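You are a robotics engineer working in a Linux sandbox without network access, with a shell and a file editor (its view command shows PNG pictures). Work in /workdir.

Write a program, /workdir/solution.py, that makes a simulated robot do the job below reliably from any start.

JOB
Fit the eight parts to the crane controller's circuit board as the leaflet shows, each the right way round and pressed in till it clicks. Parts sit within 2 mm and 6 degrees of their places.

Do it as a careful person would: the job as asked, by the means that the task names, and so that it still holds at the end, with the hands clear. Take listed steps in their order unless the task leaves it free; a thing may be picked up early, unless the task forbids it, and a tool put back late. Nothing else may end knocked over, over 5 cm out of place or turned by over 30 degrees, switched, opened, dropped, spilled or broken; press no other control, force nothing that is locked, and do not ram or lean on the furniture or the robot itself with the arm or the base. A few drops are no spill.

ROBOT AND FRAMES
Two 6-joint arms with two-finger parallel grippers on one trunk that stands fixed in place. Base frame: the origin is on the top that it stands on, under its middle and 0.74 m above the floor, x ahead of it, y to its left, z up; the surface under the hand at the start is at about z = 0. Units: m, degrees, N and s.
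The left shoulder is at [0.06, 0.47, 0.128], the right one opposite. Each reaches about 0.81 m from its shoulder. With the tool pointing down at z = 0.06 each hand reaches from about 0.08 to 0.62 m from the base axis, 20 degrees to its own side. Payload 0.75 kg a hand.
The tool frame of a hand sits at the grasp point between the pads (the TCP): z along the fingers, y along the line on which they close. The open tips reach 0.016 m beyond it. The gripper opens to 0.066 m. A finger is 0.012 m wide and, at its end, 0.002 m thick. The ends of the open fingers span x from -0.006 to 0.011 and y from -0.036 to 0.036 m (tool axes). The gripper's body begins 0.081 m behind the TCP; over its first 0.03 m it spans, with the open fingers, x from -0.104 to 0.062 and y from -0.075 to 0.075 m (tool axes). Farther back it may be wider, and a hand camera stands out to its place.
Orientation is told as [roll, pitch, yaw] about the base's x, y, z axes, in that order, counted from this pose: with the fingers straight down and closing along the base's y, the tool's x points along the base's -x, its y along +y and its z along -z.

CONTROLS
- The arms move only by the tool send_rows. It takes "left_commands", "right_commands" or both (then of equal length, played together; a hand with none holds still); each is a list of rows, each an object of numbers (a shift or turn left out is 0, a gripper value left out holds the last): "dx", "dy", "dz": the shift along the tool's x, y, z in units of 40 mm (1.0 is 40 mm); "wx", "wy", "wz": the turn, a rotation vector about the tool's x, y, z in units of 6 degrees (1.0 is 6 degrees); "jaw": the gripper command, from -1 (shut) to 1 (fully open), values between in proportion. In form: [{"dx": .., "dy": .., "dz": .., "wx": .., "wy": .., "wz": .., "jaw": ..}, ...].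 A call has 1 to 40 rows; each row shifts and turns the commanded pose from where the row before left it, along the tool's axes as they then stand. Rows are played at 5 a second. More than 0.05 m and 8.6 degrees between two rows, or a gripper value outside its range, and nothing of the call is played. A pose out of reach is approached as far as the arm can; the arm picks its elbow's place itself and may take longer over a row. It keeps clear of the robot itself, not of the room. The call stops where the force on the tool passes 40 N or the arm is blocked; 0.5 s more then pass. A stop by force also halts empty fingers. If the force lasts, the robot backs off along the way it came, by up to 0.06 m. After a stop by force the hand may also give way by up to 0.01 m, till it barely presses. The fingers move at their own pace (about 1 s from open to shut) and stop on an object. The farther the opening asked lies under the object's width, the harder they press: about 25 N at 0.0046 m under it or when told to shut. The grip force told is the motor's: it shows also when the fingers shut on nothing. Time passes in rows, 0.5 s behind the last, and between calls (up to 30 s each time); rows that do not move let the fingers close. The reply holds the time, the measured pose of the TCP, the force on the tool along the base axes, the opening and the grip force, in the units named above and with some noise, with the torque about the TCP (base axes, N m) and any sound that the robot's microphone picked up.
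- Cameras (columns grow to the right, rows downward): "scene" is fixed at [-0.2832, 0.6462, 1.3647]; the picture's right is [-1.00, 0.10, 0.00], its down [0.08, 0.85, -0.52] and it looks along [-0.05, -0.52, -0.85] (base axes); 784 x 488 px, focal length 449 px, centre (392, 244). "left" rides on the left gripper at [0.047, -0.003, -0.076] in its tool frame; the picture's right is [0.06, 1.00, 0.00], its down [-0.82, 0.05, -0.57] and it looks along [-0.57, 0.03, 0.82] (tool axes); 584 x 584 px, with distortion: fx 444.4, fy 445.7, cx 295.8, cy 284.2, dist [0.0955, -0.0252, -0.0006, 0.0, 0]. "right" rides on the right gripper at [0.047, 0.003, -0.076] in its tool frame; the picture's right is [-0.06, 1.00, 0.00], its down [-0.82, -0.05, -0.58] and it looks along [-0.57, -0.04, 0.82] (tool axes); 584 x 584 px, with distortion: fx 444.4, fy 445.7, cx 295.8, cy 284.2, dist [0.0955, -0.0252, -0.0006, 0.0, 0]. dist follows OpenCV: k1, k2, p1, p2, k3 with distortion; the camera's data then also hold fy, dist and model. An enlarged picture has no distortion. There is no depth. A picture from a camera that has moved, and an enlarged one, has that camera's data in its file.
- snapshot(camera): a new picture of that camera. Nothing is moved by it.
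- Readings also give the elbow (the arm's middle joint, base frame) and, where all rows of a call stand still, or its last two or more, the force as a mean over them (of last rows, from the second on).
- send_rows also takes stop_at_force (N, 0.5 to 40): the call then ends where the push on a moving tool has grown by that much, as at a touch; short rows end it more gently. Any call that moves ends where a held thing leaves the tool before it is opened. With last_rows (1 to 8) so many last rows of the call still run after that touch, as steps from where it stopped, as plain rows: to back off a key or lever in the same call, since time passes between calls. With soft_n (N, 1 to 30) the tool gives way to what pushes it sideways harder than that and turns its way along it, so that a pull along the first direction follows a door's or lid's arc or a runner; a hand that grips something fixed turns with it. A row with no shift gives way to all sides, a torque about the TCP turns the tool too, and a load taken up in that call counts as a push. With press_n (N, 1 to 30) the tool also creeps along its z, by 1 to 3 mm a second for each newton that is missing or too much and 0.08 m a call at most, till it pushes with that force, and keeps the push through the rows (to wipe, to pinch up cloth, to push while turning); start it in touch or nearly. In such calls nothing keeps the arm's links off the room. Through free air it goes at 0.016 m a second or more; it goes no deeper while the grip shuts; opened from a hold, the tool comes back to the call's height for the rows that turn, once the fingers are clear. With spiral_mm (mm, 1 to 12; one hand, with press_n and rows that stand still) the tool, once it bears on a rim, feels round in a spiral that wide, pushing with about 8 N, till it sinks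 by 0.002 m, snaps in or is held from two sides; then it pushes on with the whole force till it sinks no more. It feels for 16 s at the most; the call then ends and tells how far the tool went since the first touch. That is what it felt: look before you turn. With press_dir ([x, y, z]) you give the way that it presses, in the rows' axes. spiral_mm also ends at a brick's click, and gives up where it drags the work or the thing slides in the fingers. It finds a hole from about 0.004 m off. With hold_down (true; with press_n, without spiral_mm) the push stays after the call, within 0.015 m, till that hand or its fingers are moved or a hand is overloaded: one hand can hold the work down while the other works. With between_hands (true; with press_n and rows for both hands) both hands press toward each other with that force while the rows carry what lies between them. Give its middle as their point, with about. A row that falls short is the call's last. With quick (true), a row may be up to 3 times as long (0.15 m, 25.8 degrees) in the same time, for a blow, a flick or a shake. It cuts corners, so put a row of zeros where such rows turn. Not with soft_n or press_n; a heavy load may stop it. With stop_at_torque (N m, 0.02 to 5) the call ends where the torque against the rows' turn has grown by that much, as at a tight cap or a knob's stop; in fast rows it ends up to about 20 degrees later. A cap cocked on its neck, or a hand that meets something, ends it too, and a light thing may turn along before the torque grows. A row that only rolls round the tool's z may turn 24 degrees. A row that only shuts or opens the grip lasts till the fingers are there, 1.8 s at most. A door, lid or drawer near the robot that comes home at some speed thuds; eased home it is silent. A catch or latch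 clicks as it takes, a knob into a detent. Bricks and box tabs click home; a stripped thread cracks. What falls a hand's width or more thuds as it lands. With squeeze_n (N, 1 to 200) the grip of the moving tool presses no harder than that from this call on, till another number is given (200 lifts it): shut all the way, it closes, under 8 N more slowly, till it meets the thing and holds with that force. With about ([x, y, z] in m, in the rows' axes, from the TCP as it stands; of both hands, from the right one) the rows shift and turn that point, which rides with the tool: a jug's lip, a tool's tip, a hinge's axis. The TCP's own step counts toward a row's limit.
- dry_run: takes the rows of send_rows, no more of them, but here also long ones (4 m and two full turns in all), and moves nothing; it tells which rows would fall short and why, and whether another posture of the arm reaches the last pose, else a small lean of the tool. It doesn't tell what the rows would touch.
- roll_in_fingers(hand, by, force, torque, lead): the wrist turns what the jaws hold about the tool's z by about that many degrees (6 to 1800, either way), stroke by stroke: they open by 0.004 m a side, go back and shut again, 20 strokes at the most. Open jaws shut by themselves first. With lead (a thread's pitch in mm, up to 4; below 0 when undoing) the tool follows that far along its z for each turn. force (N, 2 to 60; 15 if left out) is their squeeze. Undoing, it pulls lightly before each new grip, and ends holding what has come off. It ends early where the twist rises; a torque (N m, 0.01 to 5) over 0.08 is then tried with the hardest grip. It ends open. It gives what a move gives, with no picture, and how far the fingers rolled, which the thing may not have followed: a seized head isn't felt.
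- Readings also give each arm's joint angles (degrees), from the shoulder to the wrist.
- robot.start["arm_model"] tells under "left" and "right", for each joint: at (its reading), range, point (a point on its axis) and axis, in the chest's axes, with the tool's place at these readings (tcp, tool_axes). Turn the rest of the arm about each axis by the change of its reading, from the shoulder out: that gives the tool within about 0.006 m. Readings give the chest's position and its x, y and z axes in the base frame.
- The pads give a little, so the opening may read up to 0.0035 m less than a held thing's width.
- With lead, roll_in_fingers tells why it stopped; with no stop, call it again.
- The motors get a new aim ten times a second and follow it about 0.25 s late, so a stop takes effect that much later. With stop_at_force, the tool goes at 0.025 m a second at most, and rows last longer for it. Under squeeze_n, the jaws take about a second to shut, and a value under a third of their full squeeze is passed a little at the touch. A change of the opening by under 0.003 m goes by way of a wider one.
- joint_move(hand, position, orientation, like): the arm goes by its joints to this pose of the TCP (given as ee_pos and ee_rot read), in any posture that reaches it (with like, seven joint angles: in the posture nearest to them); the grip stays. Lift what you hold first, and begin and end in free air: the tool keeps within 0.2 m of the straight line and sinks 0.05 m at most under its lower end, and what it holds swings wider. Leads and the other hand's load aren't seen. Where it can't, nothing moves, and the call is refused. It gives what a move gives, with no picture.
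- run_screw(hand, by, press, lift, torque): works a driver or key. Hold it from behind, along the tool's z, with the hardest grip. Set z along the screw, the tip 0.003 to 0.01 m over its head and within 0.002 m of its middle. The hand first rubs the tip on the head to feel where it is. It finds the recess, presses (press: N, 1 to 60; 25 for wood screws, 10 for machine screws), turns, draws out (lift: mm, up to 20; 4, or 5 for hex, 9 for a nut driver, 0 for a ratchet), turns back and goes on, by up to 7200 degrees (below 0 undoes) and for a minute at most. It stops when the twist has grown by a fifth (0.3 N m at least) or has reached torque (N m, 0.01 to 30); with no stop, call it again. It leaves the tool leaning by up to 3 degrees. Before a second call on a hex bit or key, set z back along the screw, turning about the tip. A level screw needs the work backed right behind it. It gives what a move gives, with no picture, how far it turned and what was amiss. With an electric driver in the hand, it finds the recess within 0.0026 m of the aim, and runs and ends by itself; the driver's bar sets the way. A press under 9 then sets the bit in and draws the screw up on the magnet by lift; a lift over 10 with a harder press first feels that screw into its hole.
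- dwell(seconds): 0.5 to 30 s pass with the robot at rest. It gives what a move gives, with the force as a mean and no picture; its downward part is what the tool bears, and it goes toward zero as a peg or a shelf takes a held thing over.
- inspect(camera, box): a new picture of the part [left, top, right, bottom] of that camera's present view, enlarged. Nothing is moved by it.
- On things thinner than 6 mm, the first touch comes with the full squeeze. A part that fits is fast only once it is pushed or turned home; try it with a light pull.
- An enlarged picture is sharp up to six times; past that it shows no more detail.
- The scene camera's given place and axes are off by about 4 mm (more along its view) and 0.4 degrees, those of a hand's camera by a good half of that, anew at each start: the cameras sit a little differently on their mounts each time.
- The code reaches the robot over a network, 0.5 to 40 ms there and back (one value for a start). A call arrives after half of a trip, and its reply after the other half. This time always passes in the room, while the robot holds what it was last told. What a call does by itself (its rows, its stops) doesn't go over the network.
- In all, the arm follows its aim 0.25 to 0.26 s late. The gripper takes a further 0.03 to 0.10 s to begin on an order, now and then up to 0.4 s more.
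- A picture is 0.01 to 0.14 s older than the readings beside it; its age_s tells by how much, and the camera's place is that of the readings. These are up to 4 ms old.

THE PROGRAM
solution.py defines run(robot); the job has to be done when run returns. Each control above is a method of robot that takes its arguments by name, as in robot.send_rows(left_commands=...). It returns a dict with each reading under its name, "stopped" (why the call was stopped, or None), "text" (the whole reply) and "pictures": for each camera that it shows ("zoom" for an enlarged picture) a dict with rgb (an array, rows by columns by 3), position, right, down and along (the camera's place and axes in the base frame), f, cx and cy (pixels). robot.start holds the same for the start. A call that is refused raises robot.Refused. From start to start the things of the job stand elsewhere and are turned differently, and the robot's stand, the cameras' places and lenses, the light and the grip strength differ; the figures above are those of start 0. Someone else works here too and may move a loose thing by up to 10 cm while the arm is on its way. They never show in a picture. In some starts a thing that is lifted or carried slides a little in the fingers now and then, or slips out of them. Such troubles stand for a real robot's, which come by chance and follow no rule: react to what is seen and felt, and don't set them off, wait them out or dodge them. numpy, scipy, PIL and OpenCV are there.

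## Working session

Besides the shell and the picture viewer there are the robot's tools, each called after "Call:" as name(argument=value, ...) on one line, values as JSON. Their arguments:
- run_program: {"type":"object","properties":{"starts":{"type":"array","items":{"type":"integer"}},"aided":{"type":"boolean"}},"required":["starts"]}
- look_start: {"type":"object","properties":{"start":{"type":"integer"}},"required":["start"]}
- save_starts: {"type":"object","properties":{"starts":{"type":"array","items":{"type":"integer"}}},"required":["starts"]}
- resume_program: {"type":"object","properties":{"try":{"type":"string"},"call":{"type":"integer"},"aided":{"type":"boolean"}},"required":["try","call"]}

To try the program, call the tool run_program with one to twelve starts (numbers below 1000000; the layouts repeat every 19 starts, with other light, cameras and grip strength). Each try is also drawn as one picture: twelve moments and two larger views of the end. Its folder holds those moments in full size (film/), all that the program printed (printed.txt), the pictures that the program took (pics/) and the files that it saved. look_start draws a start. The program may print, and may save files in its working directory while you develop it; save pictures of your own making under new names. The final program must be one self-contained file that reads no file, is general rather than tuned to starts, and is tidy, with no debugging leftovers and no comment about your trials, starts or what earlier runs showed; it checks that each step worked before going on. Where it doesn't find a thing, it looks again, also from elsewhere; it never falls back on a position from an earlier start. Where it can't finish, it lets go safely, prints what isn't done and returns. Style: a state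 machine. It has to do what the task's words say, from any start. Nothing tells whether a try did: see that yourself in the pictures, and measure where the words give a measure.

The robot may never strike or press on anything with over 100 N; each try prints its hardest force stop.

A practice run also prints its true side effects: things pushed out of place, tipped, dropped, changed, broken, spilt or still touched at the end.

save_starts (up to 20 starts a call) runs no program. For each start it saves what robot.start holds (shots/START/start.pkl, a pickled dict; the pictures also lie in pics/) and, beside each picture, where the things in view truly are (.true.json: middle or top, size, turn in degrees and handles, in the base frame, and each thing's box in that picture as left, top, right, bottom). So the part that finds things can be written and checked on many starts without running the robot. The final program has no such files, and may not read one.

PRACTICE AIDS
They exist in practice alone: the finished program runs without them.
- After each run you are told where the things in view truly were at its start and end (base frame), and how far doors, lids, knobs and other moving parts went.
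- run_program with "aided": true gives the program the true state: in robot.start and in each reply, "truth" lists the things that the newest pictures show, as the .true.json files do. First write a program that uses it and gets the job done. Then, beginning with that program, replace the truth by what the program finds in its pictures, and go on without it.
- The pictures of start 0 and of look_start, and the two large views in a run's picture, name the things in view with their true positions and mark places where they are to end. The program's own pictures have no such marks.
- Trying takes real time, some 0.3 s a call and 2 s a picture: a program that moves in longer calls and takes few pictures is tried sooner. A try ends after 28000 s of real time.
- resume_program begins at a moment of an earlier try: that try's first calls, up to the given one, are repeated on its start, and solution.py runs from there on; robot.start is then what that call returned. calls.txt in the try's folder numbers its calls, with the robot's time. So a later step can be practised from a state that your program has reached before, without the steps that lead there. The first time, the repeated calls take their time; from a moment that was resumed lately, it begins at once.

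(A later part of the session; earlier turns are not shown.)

```bash
cd /workdir; ls; ls src dev runs; wc -l src/*.py dev/*.py; cat dev/build.py; cat src/a_geom.py src/b_model.py
```

```text
dev
pics
runs
shots
solution.py
src
start0
v
dev:
S.py
__pycache__
an1.py
an2.py
b1.py
b2.py
b3.py
b4.py
ba.py
build.py
cam.py
dbg.py
eng.py
f1.py
f2.py
fit.py
k1.py
k2.py
kin.py
l1.py
p1.py
p2.py
p3.py
parts.py
showlog.py
t1.py
t2.py
t3.py
t4.py
tile.py

runs:
002_start0
003_start0
004_start0
005_start0
005_start1
005_start7
006_start1
007_start1

src:
a_geom.py
b_model.py
c_vision.py
d_arm.py
e_parts.py
f_room.py
g_plan.py
   154 src/a_geom.py
   159 src/b_model.py
   314 src/c_vision.py
   238 src/d_arm.py
   154 src/e_parts.py
   205 src/f_room.py
   248 src/g_plan.py
  1473 dev/S.py
    20 dev/an1.py
    16 dev/an2.py
    22 dev/b1.py
    12 dev/b2.py
    47 dev/b3.py
    10 dev/b4.py
    21 dev/ba.py
     8 dev/build.py
     7 dev/cam.py
    22 dev/dbg.py
    91 dev/eng.py
    16 dev/f1.py
    52 dev/f2.py
   104 dev/fit.py
    22 dev/k1.py
    41 dev/k2.py
    90 dev/kin.py
    26 dev/l1.py
    16 dev/p1.py
    17 dev/p2.py
     9 dev/p3.py
    33 dev/parts.py
     6 dev/showlog.py
    30 dev/t1.py
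    18 dev/t2.py
    33 dev/t3.py
    36 dev/t4.py
    14 dev/tile.py
  3784 total
"""build.py dev [extra.py] | final"""
import glob,sys
mode=sys.argv[1] if len(sys.argv)>1 else 'dev'
text=''.join(open(f).read() for f in sorted(glob.glob('/workdir/src/*.py')))
dev=text.replace('import itertools\n',"import itertools\nimport sys; sys.path.insert(0,'/workdir/dev'); import dbg as DEBUG\n",1)
open('/workdir/dev/S.py','w').write(dev)
if mode=='final': open('/workdir/solution.py','w').write(''.join(l for l in text.splitlines(True) if '#DBG' not in l))
elif mode=='dev': open('/workdir/solution.py','w').write(dev+(open(sys.argv[2]).read() if len(sys.argv)>2 else ''))
"""Fits the eight parts to the crane controller's circuit board.

Lengths are in mm, angles in degrees, and poses are 4 x 4 matrices in the base frame unless
their name says otherwise. The hand cameras find the board and the parts by laying solid
models over their pictures; the same sightings calibrate the arms. The state machine is Job.
"""
import itertools

import cv2
import numpy as np
from scipy.optimize import least_squares
from scipy.spatial import ConvexHull
from scipy.spatial.transform import Rotation

# ---------------------------------------------------------------- geometry

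X, Y, Z = np.eye(3)
DOWN = np.diag([-1.0, 1.0, -1.0])


def pose(rot=np.eye(3), pos=(0, 0, 0)):
    rot, pos = np.asarray(rot, float), np.asarray(pos, float)
    out = np.zeros(np.broadcast_shapes(rot.shape[:-2], pos.shape[:-1]) + (4, 4))
    out[..., :3, :3], out[..., :3, 3], out[..., 3, 3] = rot, pos, 1
    return out


def shift(pos):
    return pose(pos=pos)


inv = np.linalg.inv
norm = np.linalg.norm


def unit(v):
    return v / np.maximum(norm(v, axis=-1, keepdims=True), 1e-12)


def carry(m, points):
    """The points, given in the frame m, in the frame that m is given in."""
    return points @ m[:3, :3].T + m[:3, 3]


def spin(vector):
    """Rotation matrices from rotation vectors."""
    vector = np.asarray(vector, float)
    flat = Rotation.from_rotvec(vector.reshape(-1, 3), degrees=True).as_matrix()
    return flat.reshape(vector.shape + (3,))


def spin_of(rot):
    flat = Rotation.from_matrix(rot.reshape(-1, 3, 3)).as_rotvec(degrees=True)
    return flat.reshape(rot.shape[:-1])


def angle(a, b):
    return np.degrees(np.arccos(np.clip((unit(a) * unit(b)).sum(-1), -1, 1)))


def align(a, b):
    """The least rotation that takes the direction a to b."""
    axis = np.cross(a, b)
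    if norm(axis) < 1e-9:
        axis = np.cross(a, [0.3, 0.5, 0.8])
    return spin(unit(axis) * angle(a, b))


def wrap(degrees):
    return (degrees + 180) % 360 - 180


def heading(v):
    return np.degrees(np.arctan2(v[..., 1], v[..., 0]))


def nudge(m, step, centre=(0, 0, 0)):
    """The pose m turned by step[:3] about its point `centre` and shifted by step[3:]."""
    pivot, rot = carry(m, np.asarray(centre, float)), spin(step[:3])
    return pose(rot, pivot + step[3:] - rot @ pivot) @ m


def step_between(a, b, centre=(0, 0, 0)):
    """The step by which nudge takes the pose a to b."""
    centre = np.asarray(centre, float)
    return np.r_[spin_of(b[:3, :3] @ a[:3, :3].T), carry(b, centre) - carry(a, centre)]


def between(a, b, count):
    """Poses along the straight line from a (left out) to b."""
    step = step_between(a, b)
    return np.array([nudge(a, step * k / count) for k in range(1, count + 1)])


def ring(count):
    a = np.arange(count) * 2 * np.pi / count
    return np.c_[np.cos(a), np.sin(a)]


def box(x, y, length, width, low, high, material, chamfer=0):
    """A solid is the hull of some corners, with a material. The chamfer is at the foot."""
    layers = [(high, 0)] + ([(low + chamfer, 0), (low, chamfer)] if chamfer else [(low, 0)])
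    return np.array([(x + a * (length / 2 - cut), y + b * (width / 2 - cut), z)
                     for z, cut in layers for a in (-1, 1) for b in (-1, 1)]), material


def cylinder(x, y, diameter, low, high, material, sides=12, chamfer=0):
    """The chamfer is at the top."""
    layers = [(low, 0)] + ([(high - chamfer, 0), (high, chamfer)] if chamfer else [(high, 0)])
    return np.vstack([np.c_[ring(sides) * (diameter / 2 - cut) + [x, y], np.full(sides, z)]
                      for z, cut in layers]), material


def planes_of(corners):
    planes = ConvexHull(corners).equations
    return planes[np.unique(planes.round(5), axis=0, return_index=True)[1]]


class Shape:
    """Convex solids, with points spread along their edges."""

    def __init__(self, solids, spacing):
        self.solids = solids
        self.planes = [planes_of(corners) for corners, _ in solids]
        self.material = np.array([material for _, material in solids] + ["ground"])
        self.corners = np.vstack([corners for corners, _ in solids])
        self.centre = (self.corners.min(0) + self.corners.max(0)) / 2
        self.radius = norm(self.corners - self.centre, axis=1).max()
        points, along = [], []
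        for corners, _ in solids:
            hull = ConvexHull(corners)
            for i, neighbours in enumerate(hull.neighbors):
                for j in neighbours[neighbours > i]:
                    if hull.equations[i, :3] @ hull.equations[j, :3] < 0.9999:
                        a, b = corners[np.intersect1d(hull.simplices[i], hull.simplices[j])]
                        count = max(1, round(norm(b - a) / spacing))
                        points += [a + (b - a) * (k + 0.5) / count for k in range(count)]
                        along += [b - a] * count
        self.points, self.along = np.array(points), unit(np.array(along))

    def cast(self, eye, rays):
        """Depth, solid (-1 for none) and face normal of what each ray meets first."""
        depth, solid = np.full(len(rays), np.inf), np.full(len(rays), -1)
        normal = np.zeros((len(rays), 3))
        for k, planes in enumerate(self.planes):
            slope = planes[:, :3] @ rays.T
            slope[slope == 0] = 1e-12
            reach = -(planes[:, :3] @ eye + planes[:, 3])[:, None] / slope
            entries = np.where(slope < 0, reach, -np.inf)
            entry, leave = entries.max(0), np.where(slope > 0, reach, np.inf).min(0)
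            hit = np.flatnonzero((entry < leave) & (entry < depth) & (entry > 0))
            depth[hit], solid[hit] = entry[hit], k
            normal[hit] = planes[entries[:, hit].argmax(0), :3]
        return depth, solid, normal


# ---------------------------------------------------------------- the kit

# The board's frame lies on the middle of its top, x along it toward the power socket.
# A part's frame lies under its middle, with the board's axes once it is fitted.
BOARD_HEIGHT = 24.6
WOOD_HEIGHT = 14.0
SOCKET_HEIGHT = 6.75


def headers(row, long, short, height=10.0):
    return [box(0, row, long, 5, 0, height, "black", 1.2),
            box(0, -row, short, 5, 0, height, "black", 1.2)]


def socket(x, y, length, width, wall=1.6):
    return ([box(x, y + s * (width - wall) / 2, length, wall, 0, SOCKET_HEIGHT, "black")
             for s in (-1, 1)] +
            [box(x + s * (length - wall) / 2, y, wall, width - 2 * wall, 0, SOCKET_HEIGHT, "black")
             for s in (-1, 1)])


def header_sockets(x, y, row, long, short):
    return socket(x, y + row, long + 4.2, 9.2) + socket(x, y - row, short + 4.2, 9.2)


def power_socket(y):
    walls = [(65.35, 67.2, -12.15, 12.15), (67.2, 76.85, 10.3, 12.15), (67.2, 76.85, -12.15, -10.3),
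             (76.85, 79.1, 2.8, 12.15), (76.85, 79.1, -12.15, -2.8), (79.1, 81, -12.15, 12.15)]
    return [box((a + b) / 2, y + (c + d) / 2, b - a, d - c, 0, SOCKET_HEIGHT, "green")
            for a, b, c, d in walls]


BOARD_SOLIDS = (
    [box(0, 0, 180, 110, -1.6, 0, "board"), box(0, 0, 194.2, 122.3, -10.6, -8.5, "metal")]
    + header_sockets(-55, -26, 10.5, 40, 26) + header_sockets(-55, 28, 10.5, 26, 16)
    + header_sockets(0, 28, 8.5, 20, 10) + header_sockets(0, -26, 8.5, 20, 10)
    + header_sockets(38, 28, 7, 14, 8) + power_socket(28) + socket(72, -26, 16.3, 19.3, 1.7)
    + [box(38, -26, 13.7, 13.7, 0, 6.9, "metal"), cylinder(38, -26, 6, 6.9, 17.6, "shaft", 12, 1.5)]
    + [cylinder(a * 85.2, b * 50.1, 5.3, 0, 1.3, "metal", 10) for a in (-1, 1) for b in (-1, 1)]
    + [box(-78 + 9 * k, -3, 3.4, 1.8, 0, 0.2, "black") for k in range(18)])


class Kind(Shape):
    """A kind of part.

    colour: the material that it is told by. weight: its centre of gravity.
    twins: by how many turns about its z it looks and fits the same (0 for all).
    holds: for turning it over, (closing axis, width, x or y across, z) of places to pinch.
    grips: for fitting it, (closing axis, width, height of the fingertips).
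    """

    def __init__(self, name, solids, colour, weight, holds, grips, twins=1):
        super().__init__(solids, 1.0)
        self.name, self.colour, self.weight = name, colour, np.array(weight, float)
        self.holds, self.grips, self.twins = holds, grips, twins
        self.materials = sorted(set(self.material[:-1]))
        self.marked = [m for m in self.materials if m not in ("metal", "wire")]
        self.hull = self.corners[ConvexHull(self.corners).vertices]
        self.top = self.corners[:, 2].max()
        self.outlines = None

    def apart(self, a, b):
        """The angle between two rotations of the part, as far as it shows."""
        d = a.T @ b
        if self.twins == 0:
            return angle(d[2], Z)
        trace = max(np.trace(d), 2 * d[2, 2] - np.trace(d)) if self.twins == 2 else np.trace(d)
        return np.degrees(np.arccos(np.clip((trace - 1) / 2, -1, 1)))


SCREWS = (-7.6, -2.53, 2.53, 7.6)
PROCESSOR = Kind(
    "processor module",
    headers(10.5, 40, 26) + [
        box(0, 0, 52, 26, 10, 11.6, "blue"), box(8.2, 0, 17.8, 14.8, 11.6, 14.4, "metal"),
        box(-10, 0, 6, 6, 11.6, 12.8, "black"), box(-22.4, 0, 7, 7.5, 11.6, 15.3, "metal")],
    "blue", (0, 0.5, 8.5),
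    holds=[(1, 26, u, 6.5) for u in (-7, 0, 7)] + [(0, 52, u, 10.8) for u in (-5, 0, 5)],
    grips=[(1, 26, 6.0)])
DISPLAY = Kind(
    "display module",
    headers(10.5, 26, 16) + [
        box(0, 0, 34, 26, 10, 11.6, "black"), box(0, 0, 30, 17, 11.6, 19.6, "metal"),
        box(0, 0, 28.5, 15.2, 19.6, 19.8, "black")],
    "black", (0, 0.3, 12.0),
    holds=[(1, 26, 0, 7), (0, 34, 0, 10.8)],
    grips=[(1, 17, 13.0), (0, 30, 13.0)])
DRIVER = Kind(
    "motor driver",
    headers(8.5, 20, 10) + [box(0, 0, 22, 22, 10, 11.6, "red"), box(0, 0, 14.1, 14, 11.6, 13.9, "metal")]
    + [box(3.22 * k, 0, 1.2, 14, 13.9, 23.9, "metal") for k in range(-2, 3)],
    "red", (0, 0.5, 12.5),
    holds=[(1, 22, 0, 8.5), (0, 22, 0, 10.8)],
    grips=[(1, 14, 15.0), (0, 14, 15.0)])
RELAY = Kind(
    "relay",
    headers(7, 14, 8, 8.9) + [box(0, 0, 17, 21, 8.9, 27, "orange")],
    "orange", (0, 0, 16.5),
    holds=[(1, 21, 0, 17), (0, 17, 0, 17)],
    grips=[(1, 21, 14.5), (0, 17, 14.5)])
PLUG = Kind(
    "terminal plug",
    [box(0, 0, 8.8, 20, 0, 7.8, "green", 1), box(5.65, 0, 2.5, 4.7, 0.5, 7.8, "green"),
     box(0.5, 0, 15.4, 22, 7.8, 21.5, "green")]
    + [cylinder(-1.5, y, 3.6, 21.5, 21.9, "metal", 8) for y in SCREWS]
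    + [box(8.3, y, 0.2, 3.1, 11.3, 15.8, "black") for y in SCREWS],
    "green", (0.4, 0, 12.0),
    holds=[(1, 22, 0.5, 14), (0, 15.4, 0, 14)],
    grips=[(1, 22, 12.0), (0, 15.4, 12.0)])
FUSE = Kind(
    "cartridge fuse",
    [box(0, 0, 12, 15, 0, 20.5, "rose", 1), box(0, 0, 13, 16, 20.5, 22, "metal"),
     box(0, 0, 1.8, 9.5, 22, 22.3, "wire")],
    "rose", (0, 0, 11.3),
    holds=[(1, 15, 0, 11), (0, 12, 0, 11)],
    grips=[(1, 15, 12.0), (0, 12, 12.0)], twins=2)
KNOB = Kind(
    "speed knob",
    [cylinder(0, 0, 19.6, 0, 14.6, "yellow", 24), cylinder(0, 0, 14.8, 14.6, 15, "black", 16),
     cylinder(0, 0, 6.4, -0.05, 0, "hole")],
    "yellow", (0, 0, 7.6),
    holds=[(1, 20, 0, 7.5)],
    grips=[(1, 20, 5.0)], twins=0)
KINDS = (PROCESSOR, DISPLAY, DRIVER, RELAY, PLUG, FUSE, KNOB)


class Slot:
    """A place on the board. `mouth` is how far above its seat the part begins to enter."""

    def __init__(self, kind, x, y, z=0.0, mouth=SOCKET_HEIGHT):
        self.kind, self.seat, self.mouth = kind, shift([x, y, z]), mouth
        self.filled = False


def leaflet_steps():
    return [Slot(PROCESSOR, -55, -26), Slot(DISPLAY, -55, 28), Slot(DRIVER, 0, 28),
            Slot(DRIVER, 0, -26), Slot(RELAY, 38, 28), Slot(PLUG, 72, 28), Slot(FUSE, 72, -26),
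            Slot(KNOB, 38, -26, 7.5, 10.1)]


# ---------------------------------------------------------------- the gripper

TIP = np.array([3.3, 0.0, 16.0])
# Sections through a finger: z, least and greatest x, inner and outer y beyond half the opening.
FINGER = np.array([[16, -1.6, 8.3, -0.1, 1.6], [-14, -12.6, 14.4, 2.95, 14.1],
                   [-38, -26, 24, 4, 26], [-70, -28, 28, 4, 45]])


def finger_section(k, width, side):
    z, left, right, inner, outer = FINGER[k]
    return np.array([(x, side * (width / 2 + y), z)
                     for x, y in ((left, inner), (right, inner), (right, outer), (left, outer))])


def finger_solids(width):
    return [np.vstack([finger_section(k, width, side), finger_section(k + 1, width, side)])
            for side in (-1, 1) for k in range(len(FINGER) - 1)]
```

```bash
cd /workdir; cat src/c_vision.py src/d_arm.py
```

```text
# ---------------------------------------------------------------- seeing

# Hue, its tolerance, and the ranges of saturation and brightness.
TINTS = {
    "blue": (224, 14, 0.35, 0.95, 0.12, 1), "red": (2, 10, 0.4, 1, 0.15, 1),
    "orange": (29, 6, 0.66, 1, 0.25, 1), "green": (124, 14, 0.35, 0.85, 0.12, 1),
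    "rose": (352, 10, 0.35, 0.75, 0.2, 0.95), "yellow": (43, 6, 0.66, 1, 0.25, 1),
    "hole": (36, 10, 0.66, 1, 0.1, 0.7), "black": (0, 180, 0, 0.35, 0, 0.24),
    "metal": (40, 180, 0, 0.35, 0.3, 1), "wire": (40, 180, 0, 0.35, 0.3, 1),
    "board": (138, 20, 0.3, 1, 0.15, 0.9), "cloth": (180, 14, 0.3, 1, 0.1, 0.9)}


def to_hsv(image):
    hsv = cv2.cvtColor(image / 255, cv2.COLOR_RGB2HSV)
    hsv[..., 1] *= 1.04 * hsv[..., 2] / (hsv[..., 2] + 0.04)
    return hsv


def mismatch(hsv, tint):
    """0 where the colours are of this tint, rising to 1 where they are not."""
    hue, sat, val = hsv[..., 0], hsv[..., 1], hsv[..., 2]

    def beyond(x, low, high):
        return np.maximum(np.maximum(low - x, x - high), 0)

    off_hue = np.radians(np.maximum(np.abs(wrap(hue - tint[0])) - tint[1], 0)) * sat
    off = ((off_hue ** 2 + beyond(sat, *tint[2:4]) ** 2) * (val / (val + 0.1) / 0.07) ** 2
           + (beyond(np.sqrt(val), tint[4] ** 0.5, tint[5] ** 0.5) / 0.045) ** 2)
    return off / (1 + off)


def sample(image, uv, border=cv2.BORDER_REPLICATE):
    uv = uv.astype(np.float32)
    return cv2.remap(image, uv[..., 0], uv[..., 1], cv2.INTER_LINEAR, borderMode=border)


class Picture:
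    """A picture without distortion. `free` marks where nothing known hides the view."""

    def __init__(self, data, camera):
        self.camera, self.f, self.middle = camera, data["f"], np.array([data["cx"], data["cy"]])
        self.image = data["rgb"].astype(np.float32)
        self.free = np.full(self.image.shape[:2], 255, np.uint8)
        if "dist" in data:
            ideal = np.array([[self.f, 0, data["cx"]], [0, self.f, data["cy"]], [0, 0, 1]])
            lens = ideal.copy()
            lens[1, 1] = data["fy"]
            self.image, self.free = (cv2.undistort(a, lens, np.array(data["dist"], float), None, ideal)
                                     for a in (self.image, self.free))
        self.free = cv2.erode((self.free == 255).astype(np.uint8), np.ones((7, 7)), borderValue=0)
        self.blurs = {}

    def blurred(self, sigma):
        sigma = round(sigma * 4) / 4
        if sigma not in self.blurs:
            self.blurs[sigma] = cv2.GaussianBlur(self.image, (0, 0), sigma)
        return self.blurs[sigma]

    def project(self, local):
        return local[..., :2] / np.maximum(local[..., 2:], 1) * self.f + self.middle

    def pixel(self, points):
        return self.project(carry(inv(self.camera), points))

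    def rays(self, uv):
        """Rays through these pixels in the base frame, one unit deep."""
        local = np.concatenate([(uv - self.middle) / self.f, np.ones(uv.shape[:-1] + (1,))], -1)
        return local @ self.camera[:3, :3].T

    def at_height(self, uv, height):
        rays, eye = self.rays(uv), self.camera[:3, 3]
        return eye + rays * (height - eye[2]) / np.minimum(rays[..., 2:], -1e-3)

    def scale(self, point):
        """Pixels to the mm at this point."""
        return self.f / max(carry(inv(self.camera), point)[2], 20)

    def shows(self, uv):
        flat = uv.reshape(-1, 1, 2)
        if not len(flat):
            return np.zeros(uv.shape[:-1], bool)
        size = np.array(self.free.shape[::-1]) - 1
        index = np.clip(np.round(flat[:, 0]), 0, size).astype(int)
        return self.free[index[:, 1], index[:, 0]].reshape(uv.shape[:-1]) > 0

    def hide(self, corners, margin=1.0):
        """Marks the hull of these points, widened by `margin`, as hidden."""
        local = carry(inv(self.camera), corners)
        local[:, 2] = np.maximum(local[:, 2], 8)
        outline = cv2.convexHull(np.clip(self.project(local), -3e4, 3e4).astype(np.int32))
        cv2.fillConvexPoly(self.free, outline, 0)
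        cv2.polylines(self.free, [outline], True, 0, int(2 * margin * self.f / local[:, 2].max()) + 3)


class Edges:
    """The points on a shape's edges that a picture shows, and the materials on their two sides."""

    def __init__(self, shape, picture, m, aside=1.5):
        points = carry(m, shape.points)
        depth, uv = carry(inv(picture.camera), points)[:, 2], picture.pixel(points)
        tangent = picture.pixel(points + 0.1 * shape.along @ m[:3, :3].T) - uv
        keep = np.flatnonzero((depth > 15) & picture.shows(uv)
                              & (norm(tangent, axis=1) * depth / picture.f > 0.02))
        eye = carry(inv(m), picture.camera[:3, 3])

        def cast(pixels):
            return shape.cast(eye, picture.rays(pixels) @ m[:3, :3])

        keep = keep[cast(uv[keep])[0] > depth[keep] - 0.15]
        across = unit(tangent[keep, ::-1] * [1, -1])
        (_, a, normal_a), (_, b, normal_b) = (cast(uv[keep] + s * aside * across) for s in (-1, 1))
        a, b = shape.material[a], shape.material[b]
        clear = (a != b) | ((a != "ground") & ((normal_a * normal_b).sum(1) < 0.6))
        self.points, self.uv = shape.points[keep[clear]], uv[keep[clear]]
        self.across, self.sides = across[clear], (a[clear], b[clear])


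def steepest(picture, uv, across, reach, blur):
    """How far along `across` the nearest clear step in colour lies, and how clear it is (0 to 1)."""
    pitch = max(0.5, blur / 2)
    offsets = np.arange(-int(reach / pitch) - 3, int(reach / pitch) + 4) * pitch
    profile = sample(picture.blurred(blur), uv[:, None] + across[:, None] * offsets[:, None])
    slope = norm(profile[:, 2:] - profile[:, :-2], axis=2) / (2 * pitch)
    slope *= np.sqrt(130 / (profile[:, 1:-1].mean(2) + 20))
    inner, offsets = slope[:, 1:-1], offsets[2:-2]
    merit = np.where((inner >= slope[:, :-2]) & (inner > slope[:, 2:]),
                     np.sqrt(inner) * np.exp(-0.7 * (offsets / reach) ** 2), 0)
    best, rows = merit.argmax(1), np.arange(len(uv))
    a, b, c = (slope[rows, best + k] for k in range(3))
    fine = np.clip((a - c) / np.minimum(a - 2 * b + c, -1e-6) / 2, -0.5, 0.5)
    return offsets[best] + pitch * fine, np.clip(b * blur / 6, 0, 1) * (merit.max(1) > 0)


class Fit:
    """Moves a shape till its edges lie on those in some pictures.

    spread: how far the pose may be expected to differ from the first one, as turns and shifts
    about the given axes. The last picture counts as taken from exactly where its camera is
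    held to be; the others may lie a little off.
    """

    def __init__(self, shape, pictures, start, spread=(30, 30, 30, 30, 30, 30), axes=np.eye(3)):
        self.shape, self.pictures, self.pose, self.expected = shape, pictures, start, start
        both = np.kron(np.eye(2), axes)
        self.prior = both @ np.diag(1 / np.square(spread, dtype=float)) @ both.T
        self.offsets = np.zeros((len(pictures), 3))
        self.certainty, self.support, self.count = self.prior, 0.0, 0

    def seen_in(self, k):
        return shift(self.offsets[k]) @ self.pose

    def scale(self, k):
        return self.pictures[k].scale(carry(self.pose, self.shape.centre))

    def by_edges(self, *reaches):
        for reach in reaches:
            edges = [Edges(self.shape, p, self.seen_in(k)) for k, p in enumerate(self.pictures)]
            for _ in range(2):
                marks = []
                for k, (picture, e) in enumerate(zip(self.pictures, edges)):
                    if len(e.points):
                        pixels = max(2.0, reach * self.scale(k))
                        uv = picture.pixel(carry(self.seen_in(k), e.points))
                        off, weight = steepest(picture, uv, e.across, pixels, max(0.75, pixels / 5))
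                        marks.append((k, e.points, e.across, (uv * e.across).sum(1) + off, weight,
                                      pixels / 2.5))
                self.solve(marks)
        return self

    def by_colour(self, palettes, *reaches):
        for reach in reaches:
            marks = []
            for k, (picture, palette) in enumerate(zip(self.pictures, palettes)):
                pixels = reach * self.scale(k)
                e = Edges(self.shape, picture, self.seen_in(k), 0.25 * self.scale(k))
                use = e.sides[0] != e.sides[1]
                if use.any():
                    off, weight = palette.border(e.uv[use], e.across[use], e.sides[0][use],
                                                 e.sides[1][use], pixels)
                    marks.append((k, e.points[use], e.across[use],
                                  (e.uv * e.across).sum(1)[use] + off, weight, 0.7 * pixels))
            self.solve(marks)
        return self

    def solve(self, marks):
        count = len(self.pictures)
        looseness = np.repeat([0.8] * (count - 1) + [0.01], 3)
        for _ in range(3):
            normal = np.diag(np.r_[np.zeros(6), 1 / looseness ** 2])
            normal[:6, :6] = self.prior
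            pull = normal @ np.r_[step_between(self.pose, self.expected, self.shape.centre),
                                  -self.offsets.ravel()]
            self.support, self.count = 0.0, 0
            for k, points, across, goal, weight, tolerance in marks:
                picture, m = self.pictures[k], self.seen_in(k)
                points = carry(m, points)
                local = carry(inv(picture.camera), points)
                miss = goal - (picture.project(local) * across).sum(1)
                slope = (np.c_[across, -(across * local[:, :2]).sum(1) / local[:, 2]]
                         * (picture.f / local[:, 2:])) @ picture.camera[:3, :3].T
                jacobian = np.zeros((len(miss), len(pull)))
                jacobian[:, :3] = np.radians(np.cross(points - carry(m, self.shape.centre), slope))
                jacobian[:, 3:6] = jacobian[:, 6 + 3 * k:9 + 3 * k] = slope
                weight = weight / (1 + (miss / tolerance) ** 2) ** 2
                self.support, self.count = self.support + weight.sum(), self.count + len(miss)
                weight = weight / (1 + (0.25 * self.scale(k)) ** 2 + tolerance ** 2)
                normal += jacobian.T @ (jacobian * weight[:, None])
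                pull += jacobian.T @ (weight * miss)
            step = np.linalg.solve(normal, pull)
            self.pose = nudge(self.pose, step[:6], self.shape.centre)
            self.offsets += step[6:].reshape(-1, 3)
            self.certainty = normal[:6, :6]

    @property
    def quality(self):
        """The share of the edge points that found their edge."""
        return self.support / max(self.count, 20)


def finger_mount(picture, mount, width):
    """The camera's pose in the tool frame, corrected by where the picture shows the fingers."""
    points, along = [], []
    for side in (-1, 1):
        tip, root = finger_section(0, width, side), finger_section(1, width, side)
        for a, b, spots in ((tip[2], root[2], np.linspace(0.05, 0.6, 14)),
                            (tip[0], tip[1], np.linspace(0.15, 0.85, 10)),
                            (tip[0], root[0], np.linspace(0.05, 1, 18))):
            points += [a + (b - a) * k for k in spots]
            along += [unit(b - a)] * len(spots)
    points, along = np.array(points), np.array(along)
    picture.image, picture.blurs = np.sqrt(np.minimum(picture.image, 130)) * 16, {}

    def pixels(move, where):
        return picture.project(carry(inv(shift(move) @ mount), where))

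    def refine(move, stages):
        for reach, blur in stages:
            uv = pixels(move, points)
            across = unit((pixels(move, points + 0.1 * along) - uv)[:, ::-1] * [1, -1])
            off, weight = steepest(picture, uv, across, reach, blur)
            found = least_squares(lambda x: (((pixels(x, points) - uv) * across).sum(1) - off) * weight,
                                  move, loss="cauchy", f_scale=reach / 4)
            move = found.x
        return (weight * (np.abs(found.fun) < 0.8)).mean(), move

    stages = ((22, 3), (14, 2), (8, 1.5), (4, 1), (2.5, 0.75))
    quality, move = max((refine(np.array([x, y, 0.0]), stages) for x in (-3, 0, 3) for y in (-2, 2)),
                        key=lambda tried: tried[0])
    return shift(move) @ mount, quality


def board_guesses(picture):
    """Rough poses of the board, from laying its plan over the green in the picture."""
    pitch = 2.0
    green = (0.6 - mismatch(to_hsv(picture.blurred(1.5)), TINTS["board"])) * picture.free
    centre = picture.at_height(picture.middle, BOARD_HEIGHT)
    steps = np.arange(-130, 131) * pitch
    grid = np.dstack(np.meshgrid(steps, steps) + (np.zeros((len(steps),) * 2),))
    plan = np.full((76, 110), -0.6, np.float32)
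    for corners, material in BOARD_SOLIDS[:1] + BOARD_SOLIDS[2:]:
        outline = cv2.convexHull(np.round(corners[:, :2] / pitch + [54.5, 37.5]).astype(np.int32))
        cv2.fillConvexPoly(plan, outline, 1.0 if material in ("board", "green") else -1.0)
    found = []
    for yaw in range(-180, 180, 4):
        m = pose(spin(yaw * Z), centre)
        flat = sample(green.astype(np.float32), picture.pixel(carry(m, grid)), cv2.BORDER_CONSTANT)
        _, merit, _, (u, v) = cv2.minMaxLoc(cv2.matchTemplate(flat, plan, cv2.TM_CCORR))
        found.append((merit, yaw, m @ shift([(u + 54.5 - 130) * pitch, (v + 37.5 - 130) * pitch, 0])))
    found.sort(key=lambda guess: -guess[0])
    other = next(guess for guess in found if abs(wrap(guess[1] - found[0][1])) > 150)
    return [found[0][2], other[2]]


class Palette:
    """For each pixel of a picture, how badly it suits each material of a part and the ground."""

    def __init__(self, picture, kind, point):
        hsv = to_hsv(picture.blurred(1.0))
        uv = picture.pixel(point) + (ring(126)[:, None] * kind.radius * picture.scale(point)
                                     * np.array([[1.15], [1.3], [1.5]]))
        around = sample(picture.image, uv)[picture.shows(uv)]
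        if len(around) < 30:
            around = picture.image[::20, ::20].reshape(-1, 3)
        foreign = np.min([mismatch(to_hsv(around[None]), TINTS[m])[0] for m in kind.marked], 0) > 0.5
        around = around[foreign] if foreign.sum() > 20 else around
        cv2.setRNGSeed(1)
        _, labels, means = cv2.kmeans(around, 5, None, (cv2.TERM_CRITERIA_MAX_ITER, 10, 0), 1,
                                      cv2.KMEANS_PP_CENTERS)
        grounds = [(h, 4 + 2 / (s + 0.02), s - 0.05, s + 0.1, min(max(0.45 * v, 0.18), v), 1.2 * v)
                   for k, (h, s, v) in enumerate(to_hsv(means[None])[0]) if (labels == k).mean() > 0.04]
        self.cost = {"ground": np.minimum(np.min([mismatch(hsv, t) for t in grounds], 0), 0.8)}
        for m in kind.materials:
            cost = mismatch(hsv, TINTS[m])
            self.cost[m] = cost if m in kind.marked else 0.15 + 0.5 * cost
        for m in self.cost:
            self.cost[m] = np.where(picture.free, self.cost[m], 0.5).astype(np.float32)

    def gain(self, material):
        return self.cost["ground"] - self.cost[material]

    def border(self, uv, across, before, after, reach):
        """How far along `across` one material gives way to the other, and how sure that is."""
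        offsets = np.linspace(-reach, reach, 20)
        spots = uv[:, None] + across[:, None] * offsets[:, None]
        excess = sum(sample(cost, spots) * ((before == m) * 1.0 - (after == m))[:, None]
                     for m, cost in self.cost.items())
        total, offsets = np.cumsum(excess, 1)[:, :-1], (offsets[1:] + offsets[:-1]) / 2
        chance = np.exp(-1.5 * (total - total.min(1, keepdims=True)) - (offsets / reach) ** 2)
        chance /= chance.sum(1, keepdims=True)
        mean = chance @ offsets
        variance = chance @ offsets ** 2 - mean ** 2
        return mean, (np.abs(mean) < 0.85 * reach) / (1 + variance / (0.15 * reach) ** 2)


# ---------------------------------------------------------------- the arms

JOINTS = [0, 1, 3, 4, 5, 6]
OPEN = 66.0


class Arm:
    """One arm with its gripper and camera.

    Joint angles are always as the motors read them. `errors` holds what lies between those and
    the truth: the six joints' zeros, the stand's turn and shift, and the camera's turn. `lag`
    holds, for each joint, by how much its command must lead it: at all times, for each mm of
    the load's lever, and against friction.
    """

    def __init__(self, robot, side):
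        self.robot, self.side = robot, side
        model = robot.start["arm_model"][side]
        chest = pose(Rotation.from_matrix(np.array(robot.start["chest axes"]).T).as_matrix(),
                     np.array(robot.start["chest position"]) * 1000)
        self.datum, self.limits = np.array(model["at"])[JOINTS], np.array(model["range"])[JOINTS]
        self.pivots = carry(chest, np.array(model["point"])[JOINTS] * 1000)
        self.axes = unit(np.array(model["axis"])[JOINTS]) @ chest[:3, :3].T
        self.datum_tool = chest @ pose(Rotation.from_matrix(np.array(model["tool_axes"]).T).as_matrix(),
                                       np.array(model["tcp"]) * 1000)
        self.errors, self.sightings = np.zeros(15), []
        self.lag = np.tile([0.0, 0.0, 0.45], (6, 1))
        self.doubt = np.tile(np.diag([0.5, 0.002, 0.2]) ** 2, (6, 1, 1))
        self.read(robot.start)
        self.command, self.asked = self.q.copy(), OPEN
        data = robot.start["pictures"][side]
        axes = Rotation.from_matrix(np.array([data["right"], data["down"], data["along"]]).T)
        self.plain_mount = inv(self.chain(self.q)[0]) @ pose(axes.as_matrix(),
                                                             np.array(data["position"]) * 1000)
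        self.lens = data

    # -- kinematics

    def chain(self, q):
        """The tool's pose, and the joints' pivots and axes, as the motors see them."""
        turns = spin(self.axes * (q - self.datum)[..., None])
        m, pivots, axes = np.eye(4), [], []
        for k in range(6):
            m = m @ pose(turns[..., k, :, :], self.pivots[k] - turns[..., k, :, :] @ self.pivots[k])
            pivots.append(m[..., :3, :3] @ self.pivots[k] + m[..., :3, 3])
            axes.append(m[..., :3, :3] @ self.axes[k])
        return m @ self.datum_tool, np.stack(pivots, -2), np.stack(axes, -2)

    def unchain(self, tools, q):
        """Joint angles near q for these poses as the motors see them, and whether they get there."""
        q = np.broadcast_to(q, tools.shape[:-2] + (6,)).copy()
        for _ in range(25):
            m, pivots, axes = self.chain(q)
            miss = np.concatenate([spin_of(tools[..., :3, :3] @ np.swapaxes(m[..., :3, :3], -1, -2)) * 4,
                                   tools[..., :3, 3] - m[..., :3, 3]], -1)
            if np.abs(miss).max() < 1e-3:
                break
            slopes = np.concatenate([axes * 4, np.radians(np.cross(axes, m[..., None, :3, 3] - pivots))], -1)
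            step = np.linalg.solve(slopes @ np.swapaxes(slopes, -1, -2) + 1e-3 * np.eye(6),
                                   slopes @ miss[..., None])[..., 0]
            q += step * np.minimum(1, 25 / (np.abs(step).max(-1, keepdims=True) + 1e-9))
        return q, np.abs(miss).max(-1) < 0.05

    def stand(self, errors):
        return nudge(np.eye(4), errors[6:12], self.pivots[1])

    def forward(self, q, errors=None):
        errors = self.errors if errors is None else errors
        return self.stand(errors) @ self.chain(q + errors[:6])[0]

    def solve(self, tools, near=None):
        """Joint angles for these true poses, and how many degrees they keep from any limit."""
        tools = inv(self.stand(self.errors)) @ tools
        if near is None:
            def bearings(m):
                out = heading(m[..., :3, 3] - 200 * m[..., :3, 2] - self.pivots[1])
                return out, heading(m[..., :3, 1]) - out

            (out, roll), (out_now, roll_now) = bearings(tools), bearings(self.datum_tool)
            near = np.broadcast_to([0.0, 15, 75, 0, 90, 0], out.shape + (6,)).copy()
            near[..., 0] = wrap(self.datum[0] + np.sign(self.axes[0, 2]) * (out - out_now))
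            near[..., 5] = wrap(self.datum[5] + np.sign(self.axes[5, 2]) * (roll - roll_now))
        q, reached = self.unchain(tools, near)
        q = wrap(q - self.errors[:6])
        low = np.maximum(self.limits[:, 0], [-180, -180, 6, -110, 15, -180])
        high = np.minimum(self.limits[:, 1], [180, 180, 180, 110, 180, 180])
        return q, np.where(reached, np.minimum(q - low, high - q).min(-1), -99)

    @property
    def tool(self):
        return self.forward(self.q)

    def mount_with(self, errors):
        return self.plain_mount @ pose(spin(errors[12:]))

    @property
    def mount(self):
        return self.mount_with(self.errors)

    def sighting_misses(self, errors, board):
        """By how much the board's sightings disagree with these errors, in their own spreads."""
        if not self.sightings:
            return np.zeros(0)
        cameras = self.forward(np.array([q for q, _, _ in self.sightings]), errors) @ self.mount_with(errors)
        return np.concatenate([weight @ step_between(board, camera @ seen)
                               for camera, (_, seen, weight) in zip(cameras, self.sightings)])

    # -- moving

    def read(self, reply):
        name = self.side + "_"
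        rot = Rotation.from_euler("xyz", reply[name + "ee_rot"], degrees=True).as_matrix() @ DOWN
        self.q = self.unchain(pose(rot, np.array(reply[name + "ee_pos"]) * 1000),
                              np.array(reply[name + "joint angles"])[JOINTS])[0]
        self.width = reply[name + "gripper_width"] * 1000
        self.force = np.array(reply[name + "ft_force"])
        self.reply = reply

    def lag_terms(self, q, way):
        tool, pivots, axes = self.chain(q)
        lever = np.cross(axes, carry(tool, -140 * Z) - pivots)[:, 2]
        return np.c_[np.ones(6), lever, way]

    def command_for(self, q, way):
        """The command that brings the joints to q when they come this way (-1, 0 or 1 each)."""
        return q + (self.lag * self.lag_terms(q, way)).sum(1)

    def learn_lag(self, way):
        """Learns from where the joints that ran this way through free air have come to rest."""
        terms = self.lag_terms(self.q, way)
        for k in np.flatnonzero(way):
            self.doubt[k, 0, 0] += 0.03 ** 2
            spread = self.doubt[k] @ terms[k]
            gain = spread / (terms[k] @ spread + 0.18 ** 2)
            self.lag[k] += gain * (self.command[k] - self.q[k] - self.lag[k] @ terms[k])
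            self.doubt[k] -= np.outer(gain, spread)

    def forget_command(self):
        """After a touch the robot moves its command by an amount that it does not tell."""
        self.command = self.command_for(self.q, np.zeros(6))
        self.doubt[:, 0, 0] += 0.7 ** 2

    def send(self, commands, pace=40.0, rest=0, **options):
        """Plays joint commands as rows of at most `pace` mm. Tells why it was stopped, if it was."""
        rows, last = [], self.command
        for command in commands:
            for count in itertools.count(1):
                tools = self.chain(np.linspace(last, command, count + 1))[0]
                steps = inv(tools[:-1]) @ tools[1:]
                moves, turns = steps[:, :3, 3], spin_of(steps[:, :3, :3])
                if norm(moves, axis=1).max() <= pace and norm(turns, axis=1).max() <= 8.2:
                    break
            rows += [dict(zip(("dx", "dy", "dz", "wx", "wy", "wz"), row))
                     for row in np.c_[moves / 40, turns / 6].tolist()]
            last = command
        rows += [{} for _ in range(rest)]
        rows[0]["jaw"] = float(np.clip(self.asked / 33 - 1, -1, 1))
        for k in range(0, len(rows), 40):
            self.read(self.robot.send_rows(**{self.side + "_commands": rows[k:k + 40]}, **options))
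            DEBUG.sent(self, last, rows[k:k + 40], options)  #DBG
            if self.reply["stopped"] or "press_n" in options:
                self.forget_command()
                return self.reply["stopped"]
        self.command = np.array(last)
        return None

    def follow(self, path, pace=40.0, free=True, **options):
        """Runs through these joint angles, leading each joint against its friction."""
        commands, last, way = [], self.q, np.zeros(6)
        for q in path:
            way = np.sign(q - last) * (np.abs(q - last) > 0.25)
            commands.append(self.command_for(q, way))
            last, far = q, np.abs(q - last) > 1.2
        stopped = self.send(commands, pace, **options)
        if free and not stopped:
            self.learn_lag(way * far)
        return stopped

    def slide(self, tool, pace=10.0, free=True, **options):
        """Goes straight to this true pose."""
        count = int(norm(step_between(self.tool, tool)) / 15) + 1
        return self.follow(self.solve(between(self.tool, tool, count), self.q)[0], pace, free, **options)

    def grip(self, width, **options):
        self.asked = width
        self.send([], rest=1, **options)

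    # -- looking

    def picture(self, data):
        picture = Picture(data, self.tool @ self.mount)
        for corners in finger_solids(self.width):
            picture.hide(carry(self.tool, corners))
        DEBUG.picture(self, data, picture)  #DBG
        return picture

    def snapshot(self):
        return self.picture(self.robot.snapshot(camera=self.side)["pictures"][self.side])

    def close_up(self, point, radius):
        """An enlarged picture of what lies within `radius` of a point."""
        local = carry(inv(self.tool @ self.mount), point)
        size = np.array(self.lens["rgb"].shape[1::-1])
        half = np.clip(radius * self.lens["f"] / max(local[2], 20), 50, size.min() / 2)
        middle = local[:2] / max(local[2], 20) * self.lens["f"] + [self.lens["cx"], self.lens["cy"]]
        middle = np.clip(middle, half, size - half)
        frame = np.r_[middle - half, middle + half].astype(int).tolist()
        return self.picture(self.robot.inspect(camera=self.side, box=frame)["pictures"]["zoom"])

    def aimed(self, points, bearings, leans, distances, raised=0.22):
        """Tool poses whose camera has a point this far off and this much above its middle.

        The camera looks along the bearing; a lean of 0 leaves the fingers straight down.
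        """
        rot = spin(np.multiply.outer(bearings, Z)) @ spin(np.multiply.outer(leans, -Y)) @ DOWN
        sight = np.multiply.outer(distances, self.mount[:3, :3] @ unit(np.array([0, -raised, 1])))
        return pose(rot, points - (rot @ (sight + self.mount[:3, 3])[..., None])[..., 0])


def calibrate(arms, board, board_known):
    """Sets the arms' errors from their sightings of the board. Returns the board's pose."""
    spreads = np.r_[np.full(6, 3.0), np.full(3, 0.4), np.full(3, 3.0), np.full(3, 0.3)]

    def unpack(x):
        return x[3:].reshape(-1, 15), nudge(board, np.r_[0, 0, x[:3], 0])

    def misses(x):
        errors, moved = unpack(x)
        return np.concatenate([x[:3] * (100 if board_known else 0.001), (errors / spreads).ravel()]
                              + [arm.sighting_misses(e, moved) for arm, e in zip(arms, errors)])

    start = np.concatenate([np.zeros(3)] + [arm.errors for arm in arms])
    errors, moved = unpack(least_squares(misses, start, loss="soft_l1", f_scale=2.5, max_nfev=25).x)
    for arm, e in zip(arms, errors):
        arm.errors = e
    return moved
```

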